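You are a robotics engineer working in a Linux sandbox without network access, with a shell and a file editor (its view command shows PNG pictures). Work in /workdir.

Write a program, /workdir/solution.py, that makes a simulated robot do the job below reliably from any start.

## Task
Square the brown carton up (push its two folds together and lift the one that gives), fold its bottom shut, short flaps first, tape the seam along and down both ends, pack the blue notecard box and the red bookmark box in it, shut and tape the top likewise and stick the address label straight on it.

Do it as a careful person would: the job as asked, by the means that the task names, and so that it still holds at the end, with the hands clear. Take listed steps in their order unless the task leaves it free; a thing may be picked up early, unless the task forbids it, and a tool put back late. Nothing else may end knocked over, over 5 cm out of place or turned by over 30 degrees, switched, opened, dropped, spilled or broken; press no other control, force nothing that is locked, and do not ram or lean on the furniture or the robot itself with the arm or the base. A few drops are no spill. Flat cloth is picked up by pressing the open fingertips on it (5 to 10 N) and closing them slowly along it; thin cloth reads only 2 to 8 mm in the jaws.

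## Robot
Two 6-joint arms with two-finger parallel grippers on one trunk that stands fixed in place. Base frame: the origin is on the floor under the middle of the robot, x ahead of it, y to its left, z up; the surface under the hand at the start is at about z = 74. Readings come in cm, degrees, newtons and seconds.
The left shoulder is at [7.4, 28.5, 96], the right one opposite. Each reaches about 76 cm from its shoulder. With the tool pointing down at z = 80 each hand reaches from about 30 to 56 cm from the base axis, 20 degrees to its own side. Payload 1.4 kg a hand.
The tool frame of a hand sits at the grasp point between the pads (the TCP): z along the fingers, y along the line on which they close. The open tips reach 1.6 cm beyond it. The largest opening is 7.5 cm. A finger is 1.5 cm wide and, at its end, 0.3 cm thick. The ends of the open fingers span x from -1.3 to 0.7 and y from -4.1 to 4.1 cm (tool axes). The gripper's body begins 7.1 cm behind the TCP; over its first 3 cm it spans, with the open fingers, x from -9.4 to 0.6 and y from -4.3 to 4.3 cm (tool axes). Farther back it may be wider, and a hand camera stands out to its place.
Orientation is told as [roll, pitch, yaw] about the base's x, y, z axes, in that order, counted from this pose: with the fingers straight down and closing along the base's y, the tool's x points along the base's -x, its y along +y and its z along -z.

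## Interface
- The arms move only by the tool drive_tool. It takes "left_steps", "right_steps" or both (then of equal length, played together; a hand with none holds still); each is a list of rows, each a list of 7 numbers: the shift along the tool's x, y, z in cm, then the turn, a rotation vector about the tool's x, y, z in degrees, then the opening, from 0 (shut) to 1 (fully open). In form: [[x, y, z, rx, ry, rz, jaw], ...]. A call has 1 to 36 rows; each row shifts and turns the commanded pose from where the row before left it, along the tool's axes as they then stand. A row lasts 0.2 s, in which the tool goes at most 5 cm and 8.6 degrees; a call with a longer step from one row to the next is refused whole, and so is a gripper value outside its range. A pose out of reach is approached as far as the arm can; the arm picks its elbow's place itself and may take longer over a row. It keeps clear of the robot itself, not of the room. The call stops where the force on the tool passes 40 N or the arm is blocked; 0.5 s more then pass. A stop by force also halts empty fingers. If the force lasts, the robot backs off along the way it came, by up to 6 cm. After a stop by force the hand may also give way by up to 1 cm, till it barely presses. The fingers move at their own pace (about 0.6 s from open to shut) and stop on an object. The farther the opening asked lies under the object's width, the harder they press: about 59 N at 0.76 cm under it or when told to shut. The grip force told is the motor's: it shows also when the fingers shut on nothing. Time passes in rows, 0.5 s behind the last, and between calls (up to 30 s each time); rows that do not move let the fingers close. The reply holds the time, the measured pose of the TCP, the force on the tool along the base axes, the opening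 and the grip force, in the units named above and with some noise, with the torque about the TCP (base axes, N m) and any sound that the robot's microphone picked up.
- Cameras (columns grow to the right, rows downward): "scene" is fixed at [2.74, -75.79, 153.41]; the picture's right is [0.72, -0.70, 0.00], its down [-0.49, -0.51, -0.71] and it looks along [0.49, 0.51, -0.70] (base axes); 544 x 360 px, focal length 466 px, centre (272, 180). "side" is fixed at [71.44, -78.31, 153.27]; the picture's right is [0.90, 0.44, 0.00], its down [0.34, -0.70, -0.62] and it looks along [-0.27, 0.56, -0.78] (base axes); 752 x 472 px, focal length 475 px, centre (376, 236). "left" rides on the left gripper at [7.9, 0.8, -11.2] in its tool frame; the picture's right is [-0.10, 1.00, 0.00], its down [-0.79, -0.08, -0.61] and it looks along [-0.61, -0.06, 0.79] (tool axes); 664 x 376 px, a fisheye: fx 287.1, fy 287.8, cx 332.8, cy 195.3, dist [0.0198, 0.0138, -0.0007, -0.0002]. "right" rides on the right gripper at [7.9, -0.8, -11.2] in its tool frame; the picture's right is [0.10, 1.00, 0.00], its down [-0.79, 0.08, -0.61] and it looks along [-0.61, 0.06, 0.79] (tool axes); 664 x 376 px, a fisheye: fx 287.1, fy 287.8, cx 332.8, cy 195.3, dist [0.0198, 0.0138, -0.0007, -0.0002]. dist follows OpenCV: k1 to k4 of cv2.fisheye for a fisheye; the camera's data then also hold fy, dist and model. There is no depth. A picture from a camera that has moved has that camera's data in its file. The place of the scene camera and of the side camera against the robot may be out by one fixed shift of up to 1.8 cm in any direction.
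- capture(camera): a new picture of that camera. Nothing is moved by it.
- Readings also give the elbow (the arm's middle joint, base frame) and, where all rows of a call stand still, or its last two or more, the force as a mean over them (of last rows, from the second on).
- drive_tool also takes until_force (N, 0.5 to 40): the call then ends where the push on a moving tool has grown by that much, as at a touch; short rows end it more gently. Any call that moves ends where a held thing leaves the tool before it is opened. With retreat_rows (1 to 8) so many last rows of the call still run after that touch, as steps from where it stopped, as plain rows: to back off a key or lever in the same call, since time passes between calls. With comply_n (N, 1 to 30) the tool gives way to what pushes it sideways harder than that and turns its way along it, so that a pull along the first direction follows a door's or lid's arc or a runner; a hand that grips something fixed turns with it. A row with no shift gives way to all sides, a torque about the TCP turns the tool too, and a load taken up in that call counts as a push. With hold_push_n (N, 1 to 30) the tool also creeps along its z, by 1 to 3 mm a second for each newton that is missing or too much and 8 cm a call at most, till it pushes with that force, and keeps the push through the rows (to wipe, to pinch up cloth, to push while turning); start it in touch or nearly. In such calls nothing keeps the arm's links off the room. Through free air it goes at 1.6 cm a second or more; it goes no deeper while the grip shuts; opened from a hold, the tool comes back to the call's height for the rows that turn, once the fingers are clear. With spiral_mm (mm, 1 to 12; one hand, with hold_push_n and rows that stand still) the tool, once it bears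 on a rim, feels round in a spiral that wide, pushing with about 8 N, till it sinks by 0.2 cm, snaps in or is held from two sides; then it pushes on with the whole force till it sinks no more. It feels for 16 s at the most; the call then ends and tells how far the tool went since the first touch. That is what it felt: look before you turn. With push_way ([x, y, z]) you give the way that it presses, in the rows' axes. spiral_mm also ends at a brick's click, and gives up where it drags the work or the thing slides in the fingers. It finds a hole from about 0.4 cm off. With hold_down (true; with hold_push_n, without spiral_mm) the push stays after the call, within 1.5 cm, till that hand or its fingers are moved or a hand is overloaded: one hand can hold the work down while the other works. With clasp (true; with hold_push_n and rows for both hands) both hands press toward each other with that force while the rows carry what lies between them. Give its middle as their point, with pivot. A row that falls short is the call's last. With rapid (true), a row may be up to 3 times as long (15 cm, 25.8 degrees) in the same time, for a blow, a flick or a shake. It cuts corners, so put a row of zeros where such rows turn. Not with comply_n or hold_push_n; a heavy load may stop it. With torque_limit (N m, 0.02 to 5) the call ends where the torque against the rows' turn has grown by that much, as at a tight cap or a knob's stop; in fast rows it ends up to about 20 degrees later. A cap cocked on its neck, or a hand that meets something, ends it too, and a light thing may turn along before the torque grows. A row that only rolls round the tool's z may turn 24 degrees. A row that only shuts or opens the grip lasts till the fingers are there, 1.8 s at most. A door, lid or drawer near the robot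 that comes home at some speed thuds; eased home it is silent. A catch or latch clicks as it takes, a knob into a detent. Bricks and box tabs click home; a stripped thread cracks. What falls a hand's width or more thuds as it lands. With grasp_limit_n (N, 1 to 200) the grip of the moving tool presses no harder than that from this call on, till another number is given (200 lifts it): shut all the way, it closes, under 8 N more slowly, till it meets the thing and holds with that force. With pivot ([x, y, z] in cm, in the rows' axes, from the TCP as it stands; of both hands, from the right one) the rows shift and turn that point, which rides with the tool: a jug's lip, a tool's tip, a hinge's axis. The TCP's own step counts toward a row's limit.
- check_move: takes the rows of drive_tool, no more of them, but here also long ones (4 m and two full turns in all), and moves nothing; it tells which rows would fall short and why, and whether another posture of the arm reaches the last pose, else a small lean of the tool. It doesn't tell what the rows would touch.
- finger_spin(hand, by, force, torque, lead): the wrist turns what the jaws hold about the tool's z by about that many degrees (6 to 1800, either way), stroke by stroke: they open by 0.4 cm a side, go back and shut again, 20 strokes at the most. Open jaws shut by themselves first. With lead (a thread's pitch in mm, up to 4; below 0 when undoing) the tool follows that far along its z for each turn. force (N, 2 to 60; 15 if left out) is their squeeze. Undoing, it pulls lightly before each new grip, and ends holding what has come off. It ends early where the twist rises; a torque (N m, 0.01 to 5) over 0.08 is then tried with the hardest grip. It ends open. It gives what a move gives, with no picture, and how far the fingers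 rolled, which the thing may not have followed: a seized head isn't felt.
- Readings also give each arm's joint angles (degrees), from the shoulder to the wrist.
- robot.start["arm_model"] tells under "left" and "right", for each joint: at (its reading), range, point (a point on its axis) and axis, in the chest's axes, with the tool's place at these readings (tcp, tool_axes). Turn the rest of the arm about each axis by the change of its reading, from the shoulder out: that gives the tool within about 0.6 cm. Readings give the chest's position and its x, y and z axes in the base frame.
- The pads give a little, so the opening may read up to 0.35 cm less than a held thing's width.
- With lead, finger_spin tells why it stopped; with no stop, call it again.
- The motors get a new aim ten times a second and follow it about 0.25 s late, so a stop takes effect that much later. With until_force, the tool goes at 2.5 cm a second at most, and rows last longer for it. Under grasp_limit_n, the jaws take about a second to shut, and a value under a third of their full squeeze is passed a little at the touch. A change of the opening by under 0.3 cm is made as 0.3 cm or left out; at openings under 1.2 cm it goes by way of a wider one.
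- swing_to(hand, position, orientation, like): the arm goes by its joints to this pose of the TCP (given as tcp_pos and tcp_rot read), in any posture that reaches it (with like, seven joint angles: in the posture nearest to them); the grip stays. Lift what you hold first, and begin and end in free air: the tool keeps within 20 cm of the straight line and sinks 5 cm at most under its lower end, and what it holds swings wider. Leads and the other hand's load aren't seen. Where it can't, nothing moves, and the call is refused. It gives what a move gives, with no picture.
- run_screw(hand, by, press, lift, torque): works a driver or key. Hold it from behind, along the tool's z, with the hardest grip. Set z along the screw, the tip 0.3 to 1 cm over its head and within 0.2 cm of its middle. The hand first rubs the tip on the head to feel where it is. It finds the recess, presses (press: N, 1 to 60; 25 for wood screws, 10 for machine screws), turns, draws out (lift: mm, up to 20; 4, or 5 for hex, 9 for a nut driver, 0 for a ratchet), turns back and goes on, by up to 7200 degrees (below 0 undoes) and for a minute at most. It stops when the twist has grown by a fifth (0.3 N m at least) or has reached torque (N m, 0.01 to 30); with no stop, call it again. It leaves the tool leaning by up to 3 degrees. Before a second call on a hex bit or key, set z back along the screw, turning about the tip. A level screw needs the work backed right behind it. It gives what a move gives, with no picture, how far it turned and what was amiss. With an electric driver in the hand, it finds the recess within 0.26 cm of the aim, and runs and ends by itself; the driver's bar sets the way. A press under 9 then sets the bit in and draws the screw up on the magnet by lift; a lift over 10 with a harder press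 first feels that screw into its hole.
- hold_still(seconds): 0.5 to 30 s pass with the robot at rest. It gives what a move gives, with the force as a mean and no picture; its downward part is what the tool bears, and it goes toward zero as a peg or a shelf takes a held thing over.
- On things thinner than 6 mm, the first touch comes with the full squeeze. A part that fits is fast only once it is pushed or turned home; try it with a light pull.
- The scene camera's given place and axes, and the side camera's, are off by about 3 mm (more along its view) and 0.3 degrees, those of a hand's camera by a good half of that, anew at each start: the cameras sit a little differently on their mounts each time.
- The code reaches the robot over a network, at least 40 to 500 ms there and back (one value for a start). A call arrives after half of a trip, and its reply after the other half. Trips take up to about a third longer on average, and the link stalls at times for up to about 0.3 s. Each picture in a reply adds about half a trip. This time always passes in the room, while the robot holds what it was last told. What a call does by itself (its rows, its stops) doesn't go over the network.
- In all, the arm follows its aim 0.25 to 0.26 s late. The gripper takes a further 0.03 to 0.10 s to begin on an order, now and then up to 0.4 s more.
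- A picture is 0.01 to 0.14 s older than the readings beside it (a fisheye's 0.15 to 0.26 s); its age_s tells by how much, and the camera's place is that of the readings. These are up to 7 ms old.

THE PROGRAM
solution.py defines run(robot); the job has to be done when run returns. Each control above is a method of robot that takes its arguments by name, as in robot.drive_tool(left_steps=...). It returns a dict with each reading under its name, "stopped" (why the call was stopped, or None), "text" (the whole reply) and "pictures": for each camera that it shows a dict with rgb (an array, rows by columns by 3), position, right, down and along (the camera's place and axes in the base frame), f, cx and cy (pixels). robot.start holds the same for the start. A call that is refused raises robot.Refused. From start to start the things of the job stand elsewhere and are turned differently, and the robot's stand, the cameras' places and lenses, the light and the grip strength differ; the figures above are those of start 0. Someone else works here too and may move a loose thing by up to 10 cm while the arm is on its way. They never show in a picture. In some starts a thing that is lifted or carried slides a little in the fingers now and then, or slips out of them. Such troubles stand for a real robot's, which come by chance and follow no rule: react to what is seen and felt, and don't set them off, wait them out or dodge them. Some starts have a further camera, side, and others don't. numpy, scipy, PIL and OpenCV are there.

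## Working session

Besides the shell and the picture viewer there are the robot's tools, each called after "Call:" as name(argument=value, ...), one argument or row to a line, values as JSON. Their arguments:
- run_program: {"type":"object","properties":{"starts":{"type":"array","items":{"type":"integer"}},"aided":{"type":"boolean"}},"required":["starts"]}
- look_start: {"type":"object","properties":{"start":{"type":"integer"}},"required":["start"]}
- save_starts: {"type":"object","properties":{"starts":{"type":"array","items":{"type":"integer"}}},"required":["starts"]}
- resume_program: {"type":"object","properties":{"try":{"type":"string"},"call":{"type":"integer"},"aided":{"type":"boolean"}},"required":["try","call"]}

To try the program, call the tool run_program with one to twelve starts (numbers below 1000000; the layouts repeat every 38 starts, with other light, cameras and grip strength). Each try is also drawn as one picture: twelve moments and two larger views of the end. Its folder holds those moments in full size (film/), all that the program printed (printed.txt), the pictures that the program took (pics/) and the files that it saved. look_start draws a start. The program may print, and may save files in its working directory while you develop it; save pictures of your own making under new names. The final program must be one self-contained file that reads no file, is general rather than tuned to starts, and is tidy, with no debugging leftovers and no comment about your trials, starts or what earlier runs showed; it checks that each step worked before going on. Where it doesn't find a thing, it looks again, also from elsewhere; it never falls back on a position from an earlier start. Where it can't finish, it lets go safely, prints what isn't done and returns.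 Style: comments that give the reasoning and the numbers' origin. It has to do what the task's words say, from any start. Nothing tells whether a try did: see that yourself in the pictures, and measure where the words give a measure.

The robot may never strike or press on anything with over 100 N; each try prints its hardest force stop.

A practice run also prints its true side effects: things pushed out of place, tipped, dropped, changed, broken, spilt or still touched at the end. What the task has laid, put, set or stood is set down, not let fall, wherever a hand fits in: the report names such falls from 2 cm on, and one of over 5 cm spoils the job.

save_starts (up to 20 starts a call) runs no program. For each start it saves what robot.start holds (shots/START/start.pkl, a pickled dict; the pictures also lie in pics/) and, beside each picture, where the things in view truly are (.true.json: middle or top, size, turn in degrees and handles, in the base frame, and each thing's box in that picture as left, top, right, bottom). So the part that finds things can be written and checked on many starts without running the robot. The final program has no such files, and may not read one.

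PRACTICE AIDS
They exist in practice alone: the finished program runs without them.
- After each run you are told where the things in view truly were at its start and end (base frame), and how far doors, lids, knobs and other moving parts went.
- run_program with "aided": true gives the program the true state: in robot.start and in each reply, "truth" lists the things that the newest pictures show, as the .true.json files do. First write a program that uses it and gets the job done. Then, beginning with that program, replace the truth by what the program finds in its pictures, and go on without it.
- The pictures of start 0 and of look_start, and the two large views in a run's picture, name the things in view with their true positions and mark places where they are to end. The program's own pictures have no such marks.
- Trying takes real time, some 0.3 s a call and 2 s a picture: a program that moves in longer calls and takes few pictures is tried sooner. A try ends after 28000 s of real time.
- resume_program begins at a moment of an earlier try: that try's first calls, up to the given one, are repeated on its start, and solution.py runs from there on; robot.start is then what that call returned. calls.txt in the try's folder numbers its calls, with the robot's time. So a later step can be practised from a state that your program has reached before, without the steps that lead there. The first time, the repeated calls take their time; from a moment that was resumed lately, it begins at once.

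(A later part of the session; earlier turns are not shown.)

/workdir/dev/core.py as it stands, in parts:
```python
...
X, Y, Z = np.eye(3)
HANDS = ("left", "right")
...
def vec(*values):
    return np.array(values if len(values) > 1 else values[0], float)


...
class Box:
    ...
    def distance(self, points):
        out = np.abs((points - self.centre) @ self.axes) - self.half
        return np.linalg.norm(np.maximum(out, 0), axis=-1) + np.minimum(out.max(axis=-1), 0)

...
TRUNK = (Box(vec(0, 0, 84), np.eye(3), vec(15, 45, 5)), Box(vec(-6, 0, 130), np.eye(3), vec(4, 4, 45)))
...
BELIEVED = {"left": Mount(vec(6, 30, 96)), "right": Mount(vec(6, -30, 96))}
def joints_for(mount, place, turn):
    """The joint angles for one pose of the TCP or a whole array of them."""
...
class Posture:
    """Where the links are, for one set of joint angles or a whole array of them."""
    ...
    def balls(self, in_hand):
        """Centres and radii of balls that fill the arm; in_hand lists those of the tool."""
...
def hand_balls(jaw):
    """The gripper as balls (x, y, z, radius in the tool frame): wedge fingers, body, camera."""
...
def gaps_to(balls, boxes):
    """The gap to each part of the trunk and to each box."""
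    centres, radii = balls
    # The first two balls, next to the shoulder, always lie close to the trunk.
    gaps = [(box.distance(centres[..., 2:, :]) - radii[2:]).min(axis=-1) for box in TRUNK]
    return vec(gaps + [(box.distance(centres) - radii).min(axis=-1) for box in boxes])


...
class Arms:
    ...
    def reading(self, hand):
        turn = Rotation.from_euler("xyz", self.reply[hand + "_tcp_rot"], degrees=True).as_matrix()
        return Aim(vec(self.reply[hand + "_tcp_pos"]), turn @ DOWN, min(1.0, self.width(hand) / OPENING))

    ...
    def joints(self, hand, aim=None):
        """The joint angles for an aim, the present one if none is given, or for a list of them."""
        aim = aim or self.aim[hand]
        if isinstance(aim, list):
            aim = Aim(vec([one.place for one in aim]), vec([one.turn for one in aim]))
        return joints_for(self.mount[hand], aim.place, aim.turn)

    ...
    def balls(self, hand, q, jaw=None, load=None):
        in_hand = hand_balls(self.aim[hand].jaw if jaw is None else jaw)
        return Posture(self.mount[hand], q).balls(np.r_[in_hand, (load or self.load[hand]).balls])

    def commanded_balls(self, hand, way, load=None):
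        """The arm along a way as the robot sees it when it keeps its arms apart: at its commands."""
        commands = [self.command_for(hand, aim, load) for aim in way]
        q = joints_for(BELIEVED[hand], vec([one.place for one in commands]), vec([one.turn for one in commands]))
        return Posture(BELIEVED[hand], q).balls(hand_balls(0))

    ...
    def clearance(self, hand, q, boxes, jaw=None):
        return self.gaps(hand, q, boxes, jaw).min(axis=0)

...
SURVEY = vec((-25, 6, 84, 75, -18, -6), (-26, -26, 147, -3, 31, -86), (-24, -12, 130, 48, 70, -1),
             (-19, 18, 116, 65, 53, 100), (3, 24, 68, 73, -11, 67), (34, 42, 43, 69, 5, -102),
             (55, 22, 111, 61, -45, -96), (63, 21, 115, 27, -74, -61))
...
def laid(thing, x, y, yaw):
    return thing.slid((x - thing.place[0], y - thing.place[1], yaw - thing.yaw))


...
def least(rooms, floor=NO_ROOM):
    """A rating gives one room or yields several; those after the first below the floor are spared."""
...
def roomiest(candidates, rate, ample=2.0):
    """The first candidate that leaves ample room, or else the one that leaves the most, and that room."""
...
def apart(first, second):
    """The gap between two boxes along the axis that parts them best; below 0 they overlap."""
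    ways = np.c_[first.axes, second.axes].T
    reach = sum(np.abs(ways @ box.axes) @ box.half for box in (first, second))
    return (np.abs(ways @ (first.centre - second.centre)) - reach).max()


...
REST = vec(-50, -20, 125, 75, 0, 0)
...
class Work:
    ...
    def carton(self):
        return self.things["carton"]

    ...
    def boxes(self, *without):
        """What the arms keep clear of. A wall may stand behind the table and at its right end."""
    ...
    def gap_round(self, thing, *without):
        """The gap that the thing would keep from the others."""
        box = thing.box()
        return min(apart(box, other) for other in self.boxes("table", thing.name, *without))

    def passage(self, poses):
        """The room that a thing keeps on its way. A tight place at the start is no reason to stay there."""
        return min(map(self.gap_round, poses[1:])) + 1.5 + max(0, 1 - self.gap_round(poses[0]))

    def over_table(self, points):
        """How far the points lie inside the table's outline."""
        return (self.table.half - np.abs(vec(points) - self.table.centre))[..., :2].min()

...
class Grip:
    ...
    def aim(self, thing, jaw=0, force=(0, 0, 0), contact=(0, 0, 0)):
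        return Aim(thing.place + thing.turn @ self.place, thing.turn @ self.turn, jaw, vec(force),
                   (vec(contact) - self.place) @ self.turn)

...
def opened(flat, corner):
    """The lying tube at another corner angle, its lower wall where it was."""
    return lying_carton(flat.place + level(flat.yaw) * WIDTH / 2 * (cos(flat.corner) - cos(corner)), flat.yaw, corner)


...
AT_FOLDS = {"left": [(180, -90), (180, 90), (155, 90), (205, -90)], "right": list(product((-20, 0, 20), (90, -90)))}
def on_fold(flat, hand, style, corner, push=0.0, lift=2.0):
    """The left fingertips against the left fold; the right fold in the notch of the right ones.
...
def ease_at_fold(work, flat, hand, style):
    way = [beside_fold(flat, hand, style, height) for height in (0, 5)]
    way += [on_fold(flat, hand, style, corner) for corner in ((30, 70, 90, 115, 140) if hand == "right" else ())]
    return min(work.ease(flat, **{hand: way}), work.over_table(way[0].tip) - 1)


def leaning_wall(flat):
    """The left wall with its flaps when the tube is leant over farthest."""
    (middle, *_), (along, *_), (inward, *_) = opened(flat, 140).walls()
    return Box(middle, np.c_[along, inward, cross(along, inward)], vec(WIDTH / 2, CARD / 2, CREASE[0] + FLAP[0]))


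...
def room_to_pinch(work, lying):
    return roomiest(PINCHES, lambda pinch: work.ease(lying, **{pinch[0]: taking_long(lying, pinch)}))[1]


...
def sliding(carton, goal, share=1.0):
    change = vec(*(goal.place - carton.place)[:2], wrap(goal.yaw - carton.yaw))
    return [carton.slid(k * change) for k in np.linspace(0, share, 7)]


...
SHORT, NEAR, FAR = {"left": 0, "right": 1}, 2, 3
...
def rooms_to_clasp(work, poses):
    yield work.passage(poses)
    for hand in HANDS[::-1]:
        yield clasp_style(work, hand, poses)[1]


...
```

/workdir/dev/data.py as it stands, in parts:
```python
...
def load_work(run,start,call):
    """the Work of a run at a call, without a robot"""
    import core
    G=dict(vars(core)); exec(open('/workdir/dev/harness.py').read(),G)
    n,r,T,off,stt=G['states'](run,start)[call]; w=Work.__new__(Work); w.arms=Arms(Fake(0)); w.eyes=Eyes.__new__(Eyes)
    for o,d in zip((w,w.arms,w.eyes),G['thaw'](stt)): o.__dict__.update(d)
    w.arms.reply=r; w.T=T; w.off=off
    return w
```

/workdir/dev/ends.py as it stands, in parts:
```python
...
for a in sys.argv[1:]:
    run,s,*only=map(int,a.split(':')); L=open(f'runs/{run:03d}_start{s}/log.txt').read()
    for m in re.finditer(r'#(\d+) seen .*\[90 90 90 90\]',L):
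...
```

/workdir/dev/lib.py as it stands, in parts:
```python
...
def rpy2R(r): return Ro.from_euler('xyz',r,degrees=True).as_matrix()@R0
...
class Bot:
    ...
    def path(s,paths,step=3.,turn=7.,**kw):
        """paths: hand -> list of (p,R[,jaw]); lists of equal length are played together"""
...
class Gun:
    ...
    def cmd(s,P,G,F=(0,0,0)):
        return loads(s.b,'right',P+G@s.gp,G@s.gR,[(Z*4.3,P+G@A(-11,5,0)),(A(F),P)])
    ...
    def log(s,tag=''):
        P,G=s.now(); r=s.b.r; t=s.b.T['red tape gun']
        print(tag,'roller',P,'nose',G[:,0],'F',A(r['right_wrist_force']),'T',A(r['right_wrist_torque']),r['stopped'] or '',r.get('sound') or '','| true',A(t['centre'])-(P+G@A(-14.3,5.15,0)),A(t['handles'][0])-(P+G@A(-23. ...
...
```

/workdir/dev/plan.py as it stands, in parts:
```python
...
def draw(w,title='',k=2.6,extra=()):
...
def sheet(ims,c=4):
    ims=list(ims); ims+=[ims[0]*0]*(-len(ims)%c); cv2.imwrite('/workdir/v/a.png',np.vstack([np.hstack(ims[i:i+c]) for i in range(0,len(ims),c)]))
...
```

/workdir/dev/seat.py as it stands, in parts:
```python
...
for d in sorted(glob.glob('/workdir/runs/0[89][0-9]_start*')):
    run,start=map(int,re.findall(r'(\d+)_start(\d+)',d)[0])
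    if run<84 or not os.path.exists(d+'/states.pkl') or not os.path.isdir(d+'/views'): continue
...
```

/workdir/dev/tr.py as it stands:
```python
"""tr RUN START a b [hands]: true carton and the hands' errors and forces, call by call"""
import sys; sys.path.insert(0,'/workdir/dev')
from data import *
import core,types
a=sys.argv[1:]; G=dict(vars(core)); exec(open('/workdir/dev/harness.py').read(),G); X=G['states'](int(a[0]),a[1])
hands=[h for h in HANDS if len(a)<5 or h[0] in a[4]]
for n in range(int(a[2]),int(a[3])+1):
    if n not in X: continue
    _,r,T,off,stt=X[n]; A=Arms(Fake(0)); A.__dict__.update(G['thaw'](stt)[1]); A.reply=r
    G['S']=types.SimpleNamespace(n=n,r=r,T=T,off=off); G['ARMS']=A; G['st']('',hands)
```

```bash
cd /workdir && python3 dev/tr.py 101 0 92 108 r | cut -c1-200; ls -d runs/*_start0 runs/*_start38 | tail -5; python3 - <<'E'
import sys; sys.path.insert(0,'/workdir/dev')
from plan import *
ims=[]
for c in (93,100,103,104,105):
    w=load_work(101,'0',c); print(c,w.carton.place.round(1),round(w.carton.yaw),w.arms.aim['right'].place.round(1),w.arms.joints('right').round(),w.arms.reply['right_joint angles'],w.arms.clearance('right',w.arms.joints('right'),[]).round(1)); ims.append(draw(w,c))
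sheet(ims[:3],3)
E
```

```text
#92  c[40.3 -33.7 74.6] hd59 dz0.02 th0 sh2 B:0,-0,0,0 T:0,-0,0,0 R e[-0.0 0.0 -0.0] F[-0.1 -0.1 -0.2] w0.0
#93  c[40.3 -33.7 74.6] hd59 dz0.02 th0 sh2 B:0,-0,0,0 T:0,-0,0,0 R e[-0.1 -0.0 0.1] F[1.0 0.5 -1.4] w0.0
#94  c[40.3 -33.7 74.6] hd59 dz0.02 th0 sh2 B:0,-0,0,0 T:0,-0,0,0 R e[-0.1 -0.0 0.1] F[1.0 0.5 -1.4] w0.0
#95  c[40.3 -33.7 74.6] hd59 dz0.02 th0 sh2 B:0,-0,0,0 T:0,-0,0,0 R e[-0.1 -0.0 0.1] F[1.0 0.5 -1.4] w0.0
#96  c[40.3 -33.7 74.6] hd59 dz0.02 th0 sh2 B:0,-0,0,0 T:0,-0,0,0 R e[-0.1 -0.0 0.1] F[1.0 0.5 -1.3] w0.0
#97  c[40.3 -33.7 74.6] hd59 dz0.02 th0 sh2 B:0,-0,0,0 T:0,-0,0,0 R e[-0.1 -0.0 0.1] F[1.0 0.5 -1.3] w0.0
#98  c[40.3 -33.7 74.6] hd59 dz0.02 th0 sh2 B:0,-0,0,0 T:0,-0,0,0 R e[-0.1 -0.0 0.1] F[1.0 0.5 -1.3] w0.0
#99  c[40.3 -33.7 74.6] hd59 dz0.02 th0 sh2 B:0,-0,0,0 T:0,-0,0,0 R e[-0.1 0.1 -0.0] F[0.1 -0.2 0.1] w0.0
#100  c[40.3 -33.7 74.6] hd59 dz0.02 th0 sh2 B:0,-0,0,0 T:0,-0,0,0 R e[0.1 0.1 0.2] F[-0.2 -0.2 -7.1] w0.0
#101  c[31.1 -25.6 74.6] hd71 dz0.02 th0 sh2 B:0,-0,0,0 T:0,-0,0,0 R e[0.5 0.0 0.1] F[-2.9 2.1 -7.0] w0.0
#102  c[30.7 -25.4 74.6] hd71 dz0.02 th0 sh2 B:0,-0,0,0 T:0,-0,0,0 R e[0.6 0.2 0.1] F[-2.9 1.7 -6.5] w0.0
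#103  c[30.7 -25.4 74.6] hd71 dz0.02 th0 sh2 B:0,-0,0,0 T:0,-0,0,0 R e[0.1 0.1 -0.1] F[-0.1 -0.1 0.9] w0.0
#104  c[30.7 -25.4 74.6] hd71 dz0.02 th0 sh2 B:0,-0,0,0 T:0,-0,0,0 R e[4.0 0.8 -1.6] F[-13.6 -3.2 32.4] w0.0
#105  c[30.7 -25.4 74.6] hd71 dz0.02 th0 sh2 B:0,-0,0,0 T:0,-0,0,0 R e[4.3 0.8 -1.0] F[-13.8 -3.1 27.1] w0.0
#106  c[30.7 -25.4 74.6] hd71 dz0.02 th0 sh2 B:0,-0,0,0 T:0,-0,0,0 R e[4.3 0.8 -1.0] F[-13.8 -3.1 27.2] w0.0
#107  c[30.7 -25.4 74.6] hd71 dz0.02 th0 sh2 B:0,-0,0,0 T:0,-0,0,0 R e[4.3 0.8 -1.0] F[-13.8 -3.1 27.2] w0.0
#108  c[30.7 -25.4 74.6] hd71 dz0.02 th0 sh2 B:0,-0,0,0 T:0,-0,0,0 R e[3.7 0.8 -1.4] F[-12.0 -2.9 26.7] w0.0
runs/092_start0
runs/094_start0
runs/097_start38
runs/098_start38
runs/101_start0
93 [ 40.4 -33.7  74.6] 59 [ 27.  -36.8  96.2] [-39. -18. 128.  55.  27.  10.] [-39.2, -18.1, 0.0, 127.9, 55.4, 62.7, 9.8] 12.5
100 [ 40.3 -33.7  74.6] 59 [ 40.  -33.8  76.6] [ -5.  34. 113.  28.   5. -26.] [-5.3, 33.4, 0.0, 112.5, 27.8, 85.2, -26.3] 13.2
103 [ 40.3 -33.7  74.6] 59 [ 29.4 -25.1  82.6] [ 12.   6. 135.  32.   2.  -9.] [12.0, 6.7, 0.0, 134.2, 32.2, 88.1, -9.1] 4.4
104 [ 29.7 -25.   74.6] 59 [ 17.4 -27.5  96.9] [ 10. -49. 136.  70.   3.  -6.] [10.4, -36.3, 0.0, 135.1, 61.3, 87.4, -6.8] 7.0
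105 [ 29.7 -25.   74.6] 59 [ 17.4 -27.5  96.9] [ 10. -49. 136.  70.   3.  -6.] [10.3, -38.1, 0.0, 135.0, 61.0, 87.3, -6.8] 7.0
```

```bash
cd /workdir && cat > /tmp/k7.py <<'E'
import sys; sys.path.insert(0,'/workdir/dev')
from data import *
import core,re,glob
G=dict(vars(core)); exec(open('/workdir/dev/harness.py').read(),G)
def info(r,h,cmd):
    out=[]
    for name,(p,R) in (('read',(vec(r[h+'_tcp_pos']),lib.rpy2R(r[h+'_tcp_rot']))),('cmd',(cmd.place,cmd.turn))):
        q=joints_for(BELIEVED[h],p,R); P=Posture(BELIEVED[h],q); c,rad=P.balls(hand_balls(0))
        own=np.linspace(P.shoulder,P.elbow,12); own=np.r_[own,[P.root-3*Z]]
        D=np.linalg.norm(c[10:,None]-own,axis=-1)-rad[10:,None]; i,j=np.unravel_index(D.argmin(),D.shape)
        T=TRUNK[0].distance(c[2:])-rad[2:]
        out.append(f'{name} {p.round()} q{q.round()} own {D.min():.1f} b{i+10}-{j} trunk {T.min():.1f} b{T.argmin()+2}')
    return ' | '.join(out)
import lib
for d in sorted(glob.glob('/workdir/runs/0[89]*')+glob.glob('/workdir/runs/1*')):
    try: t=open(d+'/log.txt').read()
    except: continue
    ev=re.findall(r"#(\d+) SHORT (\w+) hand.*?row (\d+).*would meet the robot's body; short by ([\d.]+)",t)
    if not ev: continue
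    run,s=re.findall(r'(\d+)_start(\d+)',d)[0]
    try: X=G['states'](int(run),s)
    except Exception as e: continue
    for n,h,row,by in ev[:9]:
        if int(n) not in X: continue
        _,r,T,off,stt=X[int(n)]; D=G['thaw'](stt)
        print(run,s,n,h[0],'row',row,by,re.sub(' +',' ',info(r,h,D[1]['command'][h])))
E
python3 /tmp/k7.py 2>&1 | cut -c1-230
```

```text
086 33 171 l row 22 1.3 read [20. 33. 86.] q[ 26. -0. 139. 53. -7. -17.] own 5.7 b17-2 trunk 3.8 b40 | cmd [15. 41. 96.] q[ 50. -20. 125. 75. 0. -0.] own 5.6 b17-5 trunk 5.7 b38
086 33 189 l row 25 1.7 read [17. 36. 90.] q[ 37. -8. 135. 64. -3. -7.] own 4.1 b17-3 trunk 1.2 b38 | cmd [15. 41. 96.] q[ 50. -20. 125. 75. 0. -0.] own 5.6 b17-5 trunk 5.7 b38
092 6 439 l row 7 0.8 read [33. -3. 83.] q[-57. 26. 113. 23. 30. -96.] own 24.8 b11-10 trunk 3.7 b17 | cmd [28. 4. 78.] q[-57. 28. 118. 33. 29. -95.] own 24.7 b14-6 trunk -0.2 b17
094 0 761 l row 10 0.5 read [ 30. -16. 83.] q[-72. 36. 116. -22. 13. 75.] own 21.9 b11-10 trunk 1.4 b18 | cmd [ 29. -15. 84.] q[-72. 35. 118. -23. 13. 74.] own 21.8 b11-10 trunk 1.0 b18
094 29 103 r row 1 0.5 read [ 30. -37. 77.] q[-19. 13. 145. 10. 15. -54.] own 18.5 b14-1 trunk 2.9 b17 | cmd [ 24. -36. 76.] q[-19. 14. 149. 16. 14. -54.] own 16.1 b17-0 trunk -0.6 b17
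094 29 115 r row 9 0.3 read [ 30. -37. 77.] q[-17. 14. 144. 10. 14. -52.] own 18.8 b17-0 trunk 3.7 b17 | cmd [ 25. -35. 75.] q[-17. 15. 147. 16. 14. -51.] own 16.1 b17-0 trunk 0.2 b17
094 29 116 r row 1 0.7 read [ 30. -37. 77.] q[-17. 14. 144. 10. 13. -52.] own 18.8 b17-0 trunk 3.7 b17 | cmd [ 24. -35. 76.] q[-16. 13. 151. 15. 14. -51.] own 15.0 b17-12 trunk -1.0 b17
097 38 136 l row 17 0.5 read [ 29. -17. 77.] q[-65. 49. 86. 13. 5. -16.] own 24.2 b11-11 trunk 2.8 b17 | cmd [ 24. -12. 73.] q[-67. 49. 94. 17. 4. -17.] own 24.5 b11-11 trunk -0.8 b17
097 38 137 l row 1 0.7 read [ 29. -17. 77.] q[-65. 49. 87. 12. 5. -16.] own 24.2 b11-11 trunk 2.7 b17 | cmd [ 22. -11. 74.] q[-68. 46. 100. 14. 4. -18.] own 24.3 b11-11 trunk -2.5 b17
097 41 102 r row 14 0.5 read [ 31. -29. 77.] q[ -1. 9. 150. 0. 14. -32.] own 15.5 b17-0 trunk 3.6 b17 | cmd [ 26. -27. 76.] q[ 2. 9. 154. 4. 15. -29.] own 12.2 b17-12 trunk -0.0 b17
097 41 103 r row 1 0.9 read [ 31. -29. 77.] q[ -1. 9. 150. 0. 14. -32.] own 15.5 b17-0 trunk 3.5 b17 | cmd [ 25. -26. 76.] q[ 5. 6. 158. 3. 14. -26.] own 10.6 b17-12 trunk -1.6 b17
097 41 115 r row 9 0.4 read [ 32. -33. 77.] q[-10. 10. 148. 3. 15. -41.] own 17.1 b17-0 trunk 3.9 b17 | cmd [ 27. -31. 76.] q[ -9. 11. 151. 8. 17. -39.] own 14.2 b17-12 trunk 0.5 b17
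097 41 116 r row 1 0.4 read [ 32. -33. 77.] q[-10. 10. 148. 3. 16. -41.] own 17.1 b17-0 trunk 3.9 b17 | cmd [ 26. -31. 76.] q[ -8. 9. 154. 7. 16. -38.] own 13.2 b17-12 trunk -0.5 b17
097 67 125 r row 2 0.8 read [ 31. -36. 77.] q[-14. 13. 145. 8. 13. -49.] own 18.3 b17-0 trunk 3.8 b17 | cmd [ 25. -33. 76.] q[-13. 14. 149. 13. 14. -48.] own 15.2 b17-12 trunk 0.2 b17
098 38 114 l row 18 0.4 read [ 29. -17. 77.] q[-65. 49. 87. 12. 5. -15.] own 24.2 b11-11 trunk 2.7 b17 | cmd [ 24. -12. 73.] q[-67. 49. 93. 17. 4. -17.] own 24.5 b11-11 trunk -0.8 b17
098 38 115 l row 1 0.6 read [ 28. -17. 77.] q[-65. 49. 87. 12. 5. -15.] own 24.2 b11-11 trunk 2.7 b17 | cmd [ 22. -11. 74.] q[-68. 46. 99. 14. 4. -18.] own 24.3 b11-11 trunk -2.4 b17
098 40 326 r row 2 0.7 read [ 18. 8. 108.] q[ 95. 1. 114. 3. -65. -28.] own 21.9 b17-4 trunk 14.9 b17 | cmd [ 17. 10. 110.] q[ 98. 4. 108. 2. -68. -30.] own 22.8 b17-5 trunk 16.1 b17
098 40 412 r row 3 1.0 read [ 18. 7. 108.] q[ 97. -2. 117. 0. -63. -29.] own 21.3 b17-4 trunk 14.7 b17 | cmd [ 17. 8. 110.] q[ 98. 0. 113. -1. -66. -32.] own 22.2 b17-5 trunk 16.1 b17
098 51 462 r row 9 0.6 read [ 30. -32. 75.] q[-26. 29. 138. 13. 32. 0.] own 13.4 b17-12 trunk 2.1 b17 | cmd [ 28. -27. 77.] q[-23. 30. 139. 16. 41. 3.] own 11.7 b17-0 trunk 1.3 b17
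098 67 103 r row 1 0.4 read [ 31. -35. 77.] q[-13. 13. 146. 8. 13. -49.] own 18.0 b17-0 trunk 3.8 b17 | cmd [ 26. -34. 76.] q[-13. 14. 149. 14. 15. -48.] own 15.5 b17-12 trunk 0.4 b17
098 67 456 r row 3 0.9 read [ 18. 8. 109.] q[ 96. 1. 114. 2. -65. -26.] own 22.2 b17-4 trunk 14.6 b17 | cmd [ 17. 9. 111.] q[ 98. 2. 110. 2. -68. -28.] own 22.6 b17-5 trunk 16.2 b17
098 67 457 r row 2 0.3 read [ 18. 8. 108.] q[ 96. 1. 116. -2. -65. -26.] own 22.4 b17-4 trunk 13.6 b17 | cmd [ 17. 9. 107.] q[ 98. 4. 116. -6. -68. -28.] own 22.4 b17-4 trunk 12.4 b17
099 14 723 r row 16 0.4 read [ 23. -22. 81.] q[ 18. -12. 156. 24. 22. -61.] own 12.2 b14-0 trunk 2.9 b23 | cmd [ 30. -17. 80.] q[ 18. 3. 158. -15. 27. -36.] own 15.0 b11-3 trunk 6.2 b17
099 16 178 l row 33 0.6 read [28. 4. 82.] q[-49. 6. 152. -11. -16. 109.] own 17.0 b11-4 trunk 1.7 b18 | cmd [26. 3. 81.] q[-52. 7. 154. -13. -16. 112.] own 16.3 b11-4 trunk 0.2 b18
099 16 201 r row 1 0.6 read [ 30. -22. 78.] q[-13. 27. 149. -8. 50. 10.] own 12.7 b17-12 trunk 1.1 b17 | cmd [ 28. -18. 79.] q[ -6. 27. 152. -16. 55. 18.] own 12.0 b17-12 trunk -0.1 b17
099 18 97 r row 2 0.9 read [ 31. -22. 77.] q[ 14. 12. 148. 1. 9. -17.] own 14.1 b17-0 trunk 3.4 b17 | cmd [ 26. -22. 76.] q[ 16. 12. 151. 5. 11. -15.] own 11.1 b17-12 trunk 0.0 b17
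099 18 98 r row 1 0.5 read [ 31. -22. 77.] q[ 14. 12. 148. 1. 9. -17.] own 14.1 b17-0 trunk 3.4 b17 | cmd [ 25. -22. 76.] q[ 18. 10. 153. 4. 11. -14.] own 10.2 b17-12 trunk -1.1 b17
101 0 104 r row 12 1.3 read [ 21. -27. 95.] q[ 10. -36. 135. 61. 3. -7.] own 4.3 b17-2 trunk 8.0 b38 | cmd [ 17. -28. 97.] q[ 10. -49. 136. 70. 3. -6.] own 3.2 b17-3 trunk 6.9 b38
101 0 122 r row 15 0.8 read [ 18. -29. 97.] q[ 5. -46. 135. 71. 3. -6.] own 3.4 b17-4 trunk 7.1 b38 | cmd [ 17. -28. 97.] q[ 10. -49. 136. 70. 3. -6.] own 3.2 b17-3 trunk 6.9 b38
101 0 128 r row 1 1.3 read [ 18. -29. 97.] q[ 5. -46. 135. 71. 3. -5.] own 3.4 b17-4 trunk 7.1 b38 | cmd [ 19. -28. 97.] q[ 6. -46. 135. 68. 4. -9.] own 3.5 b17-3 trunk 7.3 b38
101 0 135 r row 1 1.5 read [ 18. -29. 97.] q[ 5. -46. 135. 71. 3. -5.] own 3.4 b17-4 trunk 7.1 b38 | cmd [ 29. -39. 81.] q[-23. 5. 140. 27. 17. -58.] own 17.8 b17-0 trunk 2.8 b17
101 0 141 r row 12 0.7 read [ 13. -32. 98.] q[-23. -42. 130. 85. -2. 23.] own 5.1 b32-0 trunk 7.5 b32 | cmd [ 15. -41. 96.] q[-50. -20. 125. 75. 0. 0.] own 5.6 b17-5 trunk 5.7 b32
101 0 146 r row 11 0.4 read [ 25. -43. 76.] q[-49. 39. 118. 45. 30. -36.] own 17.4 b17-1 trunk 0.1 b17 | cmd [ 25. -38. 78.] q[-47. 41. 120. 51. 38. -34.] own 14.4 b17-1 trunk -2.4 b17
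101 0 170 r row 8 0.5 read [ 18. -34. 96.] q[-50. -29. 133. 74. 30. -18.] own 3.4 b17-3 trunk 6.7 b32 | cmd [ 19. -33. 96.] q[-49. -29. 134. 75. 32. -18.] own 3.2 b17-3 trunk 7.0 b32
101 0 177 r row 1 1.4 read [ 18. -34. 96.] q[-49. -28. 133. 74. 30. -18.] own 3.4 b17-3 trunk 6.7 b32 | cmd [ 29. -40. 81.] q[-27. 6. 138. 29. 18. -62.] own 18.8 b17-0 trunk 3.1 b17
101 0 188 r row 6 0.3 read [ 25. -44. 76.] q[-55. 36. 122. 36. 33. -24.] own 16.1 b17-1 trunk -1.5 b17 | cmd [ 24. -39. 78.] q[-54. 38. 125. 45. 40. -22.] own 12.3 b17-1 trunk -2.5 b17
101 29 124 l row 4 1.4 read [27. 6. 77.] q[-30. 25. 141. -10. -26. -45.] own 19.8 b11-6 trunk 0.9 b17 | cmd [27. 6. 75.] q[-30. 29. 141. -12. -25. -45.] own 19.6 b11-6 trunk 0.9 b17
```

```bash
cd /workdir && ./lg 97:38 | sed -n 1,12p | cut -c1-150; ./lg 98:38 | sed -n 1,10p | cut -c1-150; cat > /tmp/k8.py <<'E'
import sys; sys.path.insert(0,'/workdir/dev')
from plan import *
w=load_work(101,'0',98); flat=w.carton; work=w
def rooms_at(flat):
    tube = opened(flat, 80)
    yield work.gap_round(flat) + 1
    yield min(apart(leaning_wall(flat), box) for box in work.boxes("table", "carton")) + 0.5
    yield work.over_table(flat.place) - 3
    for hand in HANDS:
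        yield roomiest(AT_FOLDS[hand], partial(ease_at_fold, work, flat, hand), ample=3)[1]
    yield max(room_to_pinch(work, tube) + 1, min(1.5, least(rooms_to_clasp(work, [tube, tube]))))
def extra(f):
    out=[]
    for st in AT_FOLDS['right']:
        e=ease_at_fold(w,f,'right',st)
        if e>-1: out.append((st,round(e,1),round(gaps_to(w.arms.commanded_balls('right',[on_fold(f,'right',st,7,17,.5)]),[]).min(),1)))
    return out
print('now',flat.place.round(),round(flat.yaw),np.round(list(rooms_at(flat)),1))
R=[]
for sp in product(work.edge + np.arange(6, 30, 2.5), range(-34, -8, 3), range(60, 125, 10)):
    g=laid(flat,*sp); p=work.passage(sliding(flat,g))+1
    if p<0: continue
    r=least(rooms_at(g),0)
    if r>0: R.append((min(r,p),sp,p))
for r,sp,p in sorted(R,key=lambda a:-a[0])[:14]:
    g=laid(flat,*sp); print(round(r,1),np.round(sp),round(p,1),np.round(list(rooms_at(g)),1),extra(g))
for q in list(SURVEY)+[REST]:
    P=Posture(BELIEVED['right'],q); c,rad=P.balls(hand_balls(0)); own=np.linspace(P.shoulder,P.elbow,12)
    print(q,(np.linalg.norm(c[12:,None]-own,axis=-1)-rad[12:,None]).min().round(1))
sheet([draw(w,0,4,extra=[laid(flat,29.7,-25,71)])],1)
E
python3 /tmp/k8.py | sed 's/np.float64//g'
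```

```text
--- 097_start38
offset [0.2 0 0]
 =0@56 =1@56
Trying again: the blue notecard box has been moved
 =2@114
 #136 SHORT left hand out of reach, approached as far as the arm can row 17 (row 17: the arm would meet the robot's body; short by 0.5 cm and 0 degree
 #137 SHORT left hand out of reach, approached as far as the arm can row 1 (row 1: the arm would meet the robot's body; short by 0.7 cm and 0 degrees)
 #164 seen [32.9 -20.2 81.2] hd87 c77 [0 0 0 0] m0.97 | [32.6 -20.2 81.5] hd87 sh78
 =3@164
 #176 seen [38.3 -25.0 80.8] hd94 c67 [0 0 0 0] m0.98 | [38.3 -25.2 81.0] hd94 sh66
 #194 seen [37.3 -16.8 86.2] hd140 c110 [0 0 0 0] m0.98 | [37.3 -17.0 86.1] hd140 sh70 B:-1,0,0,-7 T:-1,0,1,0
 =4@194
--- 098_start38
offset [0.2 0 0]
 =0@56 =1@56 =2@92
 #114 SHORT left hand out of reach, approached as far as the arm can row 18 (row 18: the arm would meet the robot's body; short by 0.4 cm and 0 degree
 #115 SHORT left hand out of reach, approached as far as the arm can row 1 (row 1: the arm would meet the robot's body; short by 0.6 cm and 0 degrees)
 #142 seen [32.7 -19.4 81.2] hd87 c78 [0 0 0 0] m0.95 | [32.3 -19.5 81.5] hd87 sh78
 =3@142
 #154 seen [38.5 -23.6 81.2] hd93 c77 [0 0 0 0] m0.99 | [38.4 -23.7 81.5] hd92 sh77
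 #172 seen [38.8 -22.5 86.2] hd117 c109 [0 0 0 0] m0.99 | [38.8 -22.7 86.1] hd116 sh70 B:-0,-0,0,-8 T:-0,-0,1,1
 =4@172
now [ 40. -34.  75.] 59 [ 2.7 -1.7 13.7 -5.3 -0.9  4.1]
1.5 [ 30. -25.  90.] 5.8 [6.1 4.9 3.  4.3 1.8 1.5] [((-20, 90), (1.4), (2.1)), ((0, 90), (1.8), (3.8))]
1.5 [ 30. -22.  90.] 5.7 [5.9 4.9 3.  4.3 2.9 1.5] [((-20, 90), (2.2), (1.9)), ((0, 90), (2.9), (3.6))]
1.5 [ 30. -19.  80.] 4.4 [3.2 1.9 3.  4.4 1.6 1.5] [((0, 90), (-0.4), (-0.1)), ((20, 90), (1.6), (2.4))]
1.5 [ 30. -19.  90.] 4.4 [5.1 5.2 3.  4.3 4.5 1.5] [((-20, 90), (2.0), (1.6)), ((0, 90), (4.5), (3.5)), ((20, 90), (0.7), (6.5))]
1.5 [ 30. -16.  80.] 3.1 [2.4 2.5 3.  3.4 1.6 1.5] [((0, 90), (-0.4), (-0.3)), ((20, 90), (1.6), (2.5))]
1.5 [ 30. -16.  90.] 3.5 [5.1 5.8 3.  3.  4.3 1.5] [((-20, 90), (2.0), (1.4)), ((0, 90), (4.3), (3.4)), ((20, 90), (1.8), (6.6))]
1.5 [ 30. -13.  80.] 1.6 [2.9 4.6 3.  2.6 1.6 1.5] [((0, 90), (-0.4), (-0.3)), ((20, 90), (1.6), (2.8))]
1.5 [ 30. -13.  90.] 2.3 [5.1 4.  3.  2.6 4.3 1.5] [((-20, 90), (2.0), (1.2)), ((0, 90), (4.3), (3.4)), ((20, 90), (3.0), (6.8))]
1.5 [ 32. -22.  90.] 4.5 [3.9 2.4 5.5 4.9 3.7 1.5] [((-20, 90), (3.7), (4.0)), ((0, 90), (2.8), (6.2))]
1.5 [ 32. -22. 100.] 4.5 [5.9 5.5 5.5 2.5 3.4 1.5] [((-20, 90), (3.4), (7.5)), ((0, 90), (0.5), (10.2))]
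1.5 [ 32. -19.  90.] 3.3 [2.6 2.7 5.5 4.9 4.5 1.5] [((-20, 90), (4.5), (3.8)), ((0, 90), (4.3), (6.0)), ((20, 90), (0.0), (9.2))]
1.5 [ 32. -19. 100.] 3.6 [5.4 5.5 5.5 2.1 4.6 1.5] [((-20, 90), (4.6), (7.3)), ((0, 90), (1.7), (10.1))]
1.5 [ 32. -16.  90.] 1.9 [2.6 4.3 5.5 3.  4.5 1.5] [((-20, 90), (4.5), (3.6)), ((0, 90), (5.9), (6.0)), ((20, 90), (1.1), (9.3))]
1.5 [ 32. -16. 100.] 2.7 [4.9 4.3 5.5 2.1 6.7 1.5] [((-20, 90), (6.7), (7.2)), ((0, 90), (3.1), (10.0))]
[-25.   6.  84.  75. -18.  -6.] 13.9
[-26. -26. 147.  -3.  31. -86.] 19.4
[-24. -12. 130.  48.  70.  -1.] 8.8
[-19.  18. 116.  65.  53. 100.] 19.7
[  3.  24.  68.  73. -11.  67.] 23.4
[  34.   42.   43.   69.    5. -102.] 23.8
[ 55.  22. 111.  61. -45. -96.] 22.4
[ 63.  21. 115.  27. -74. -61.] 17.7
[-50. -20. 125.  75.   0.   0.] 5.6
```

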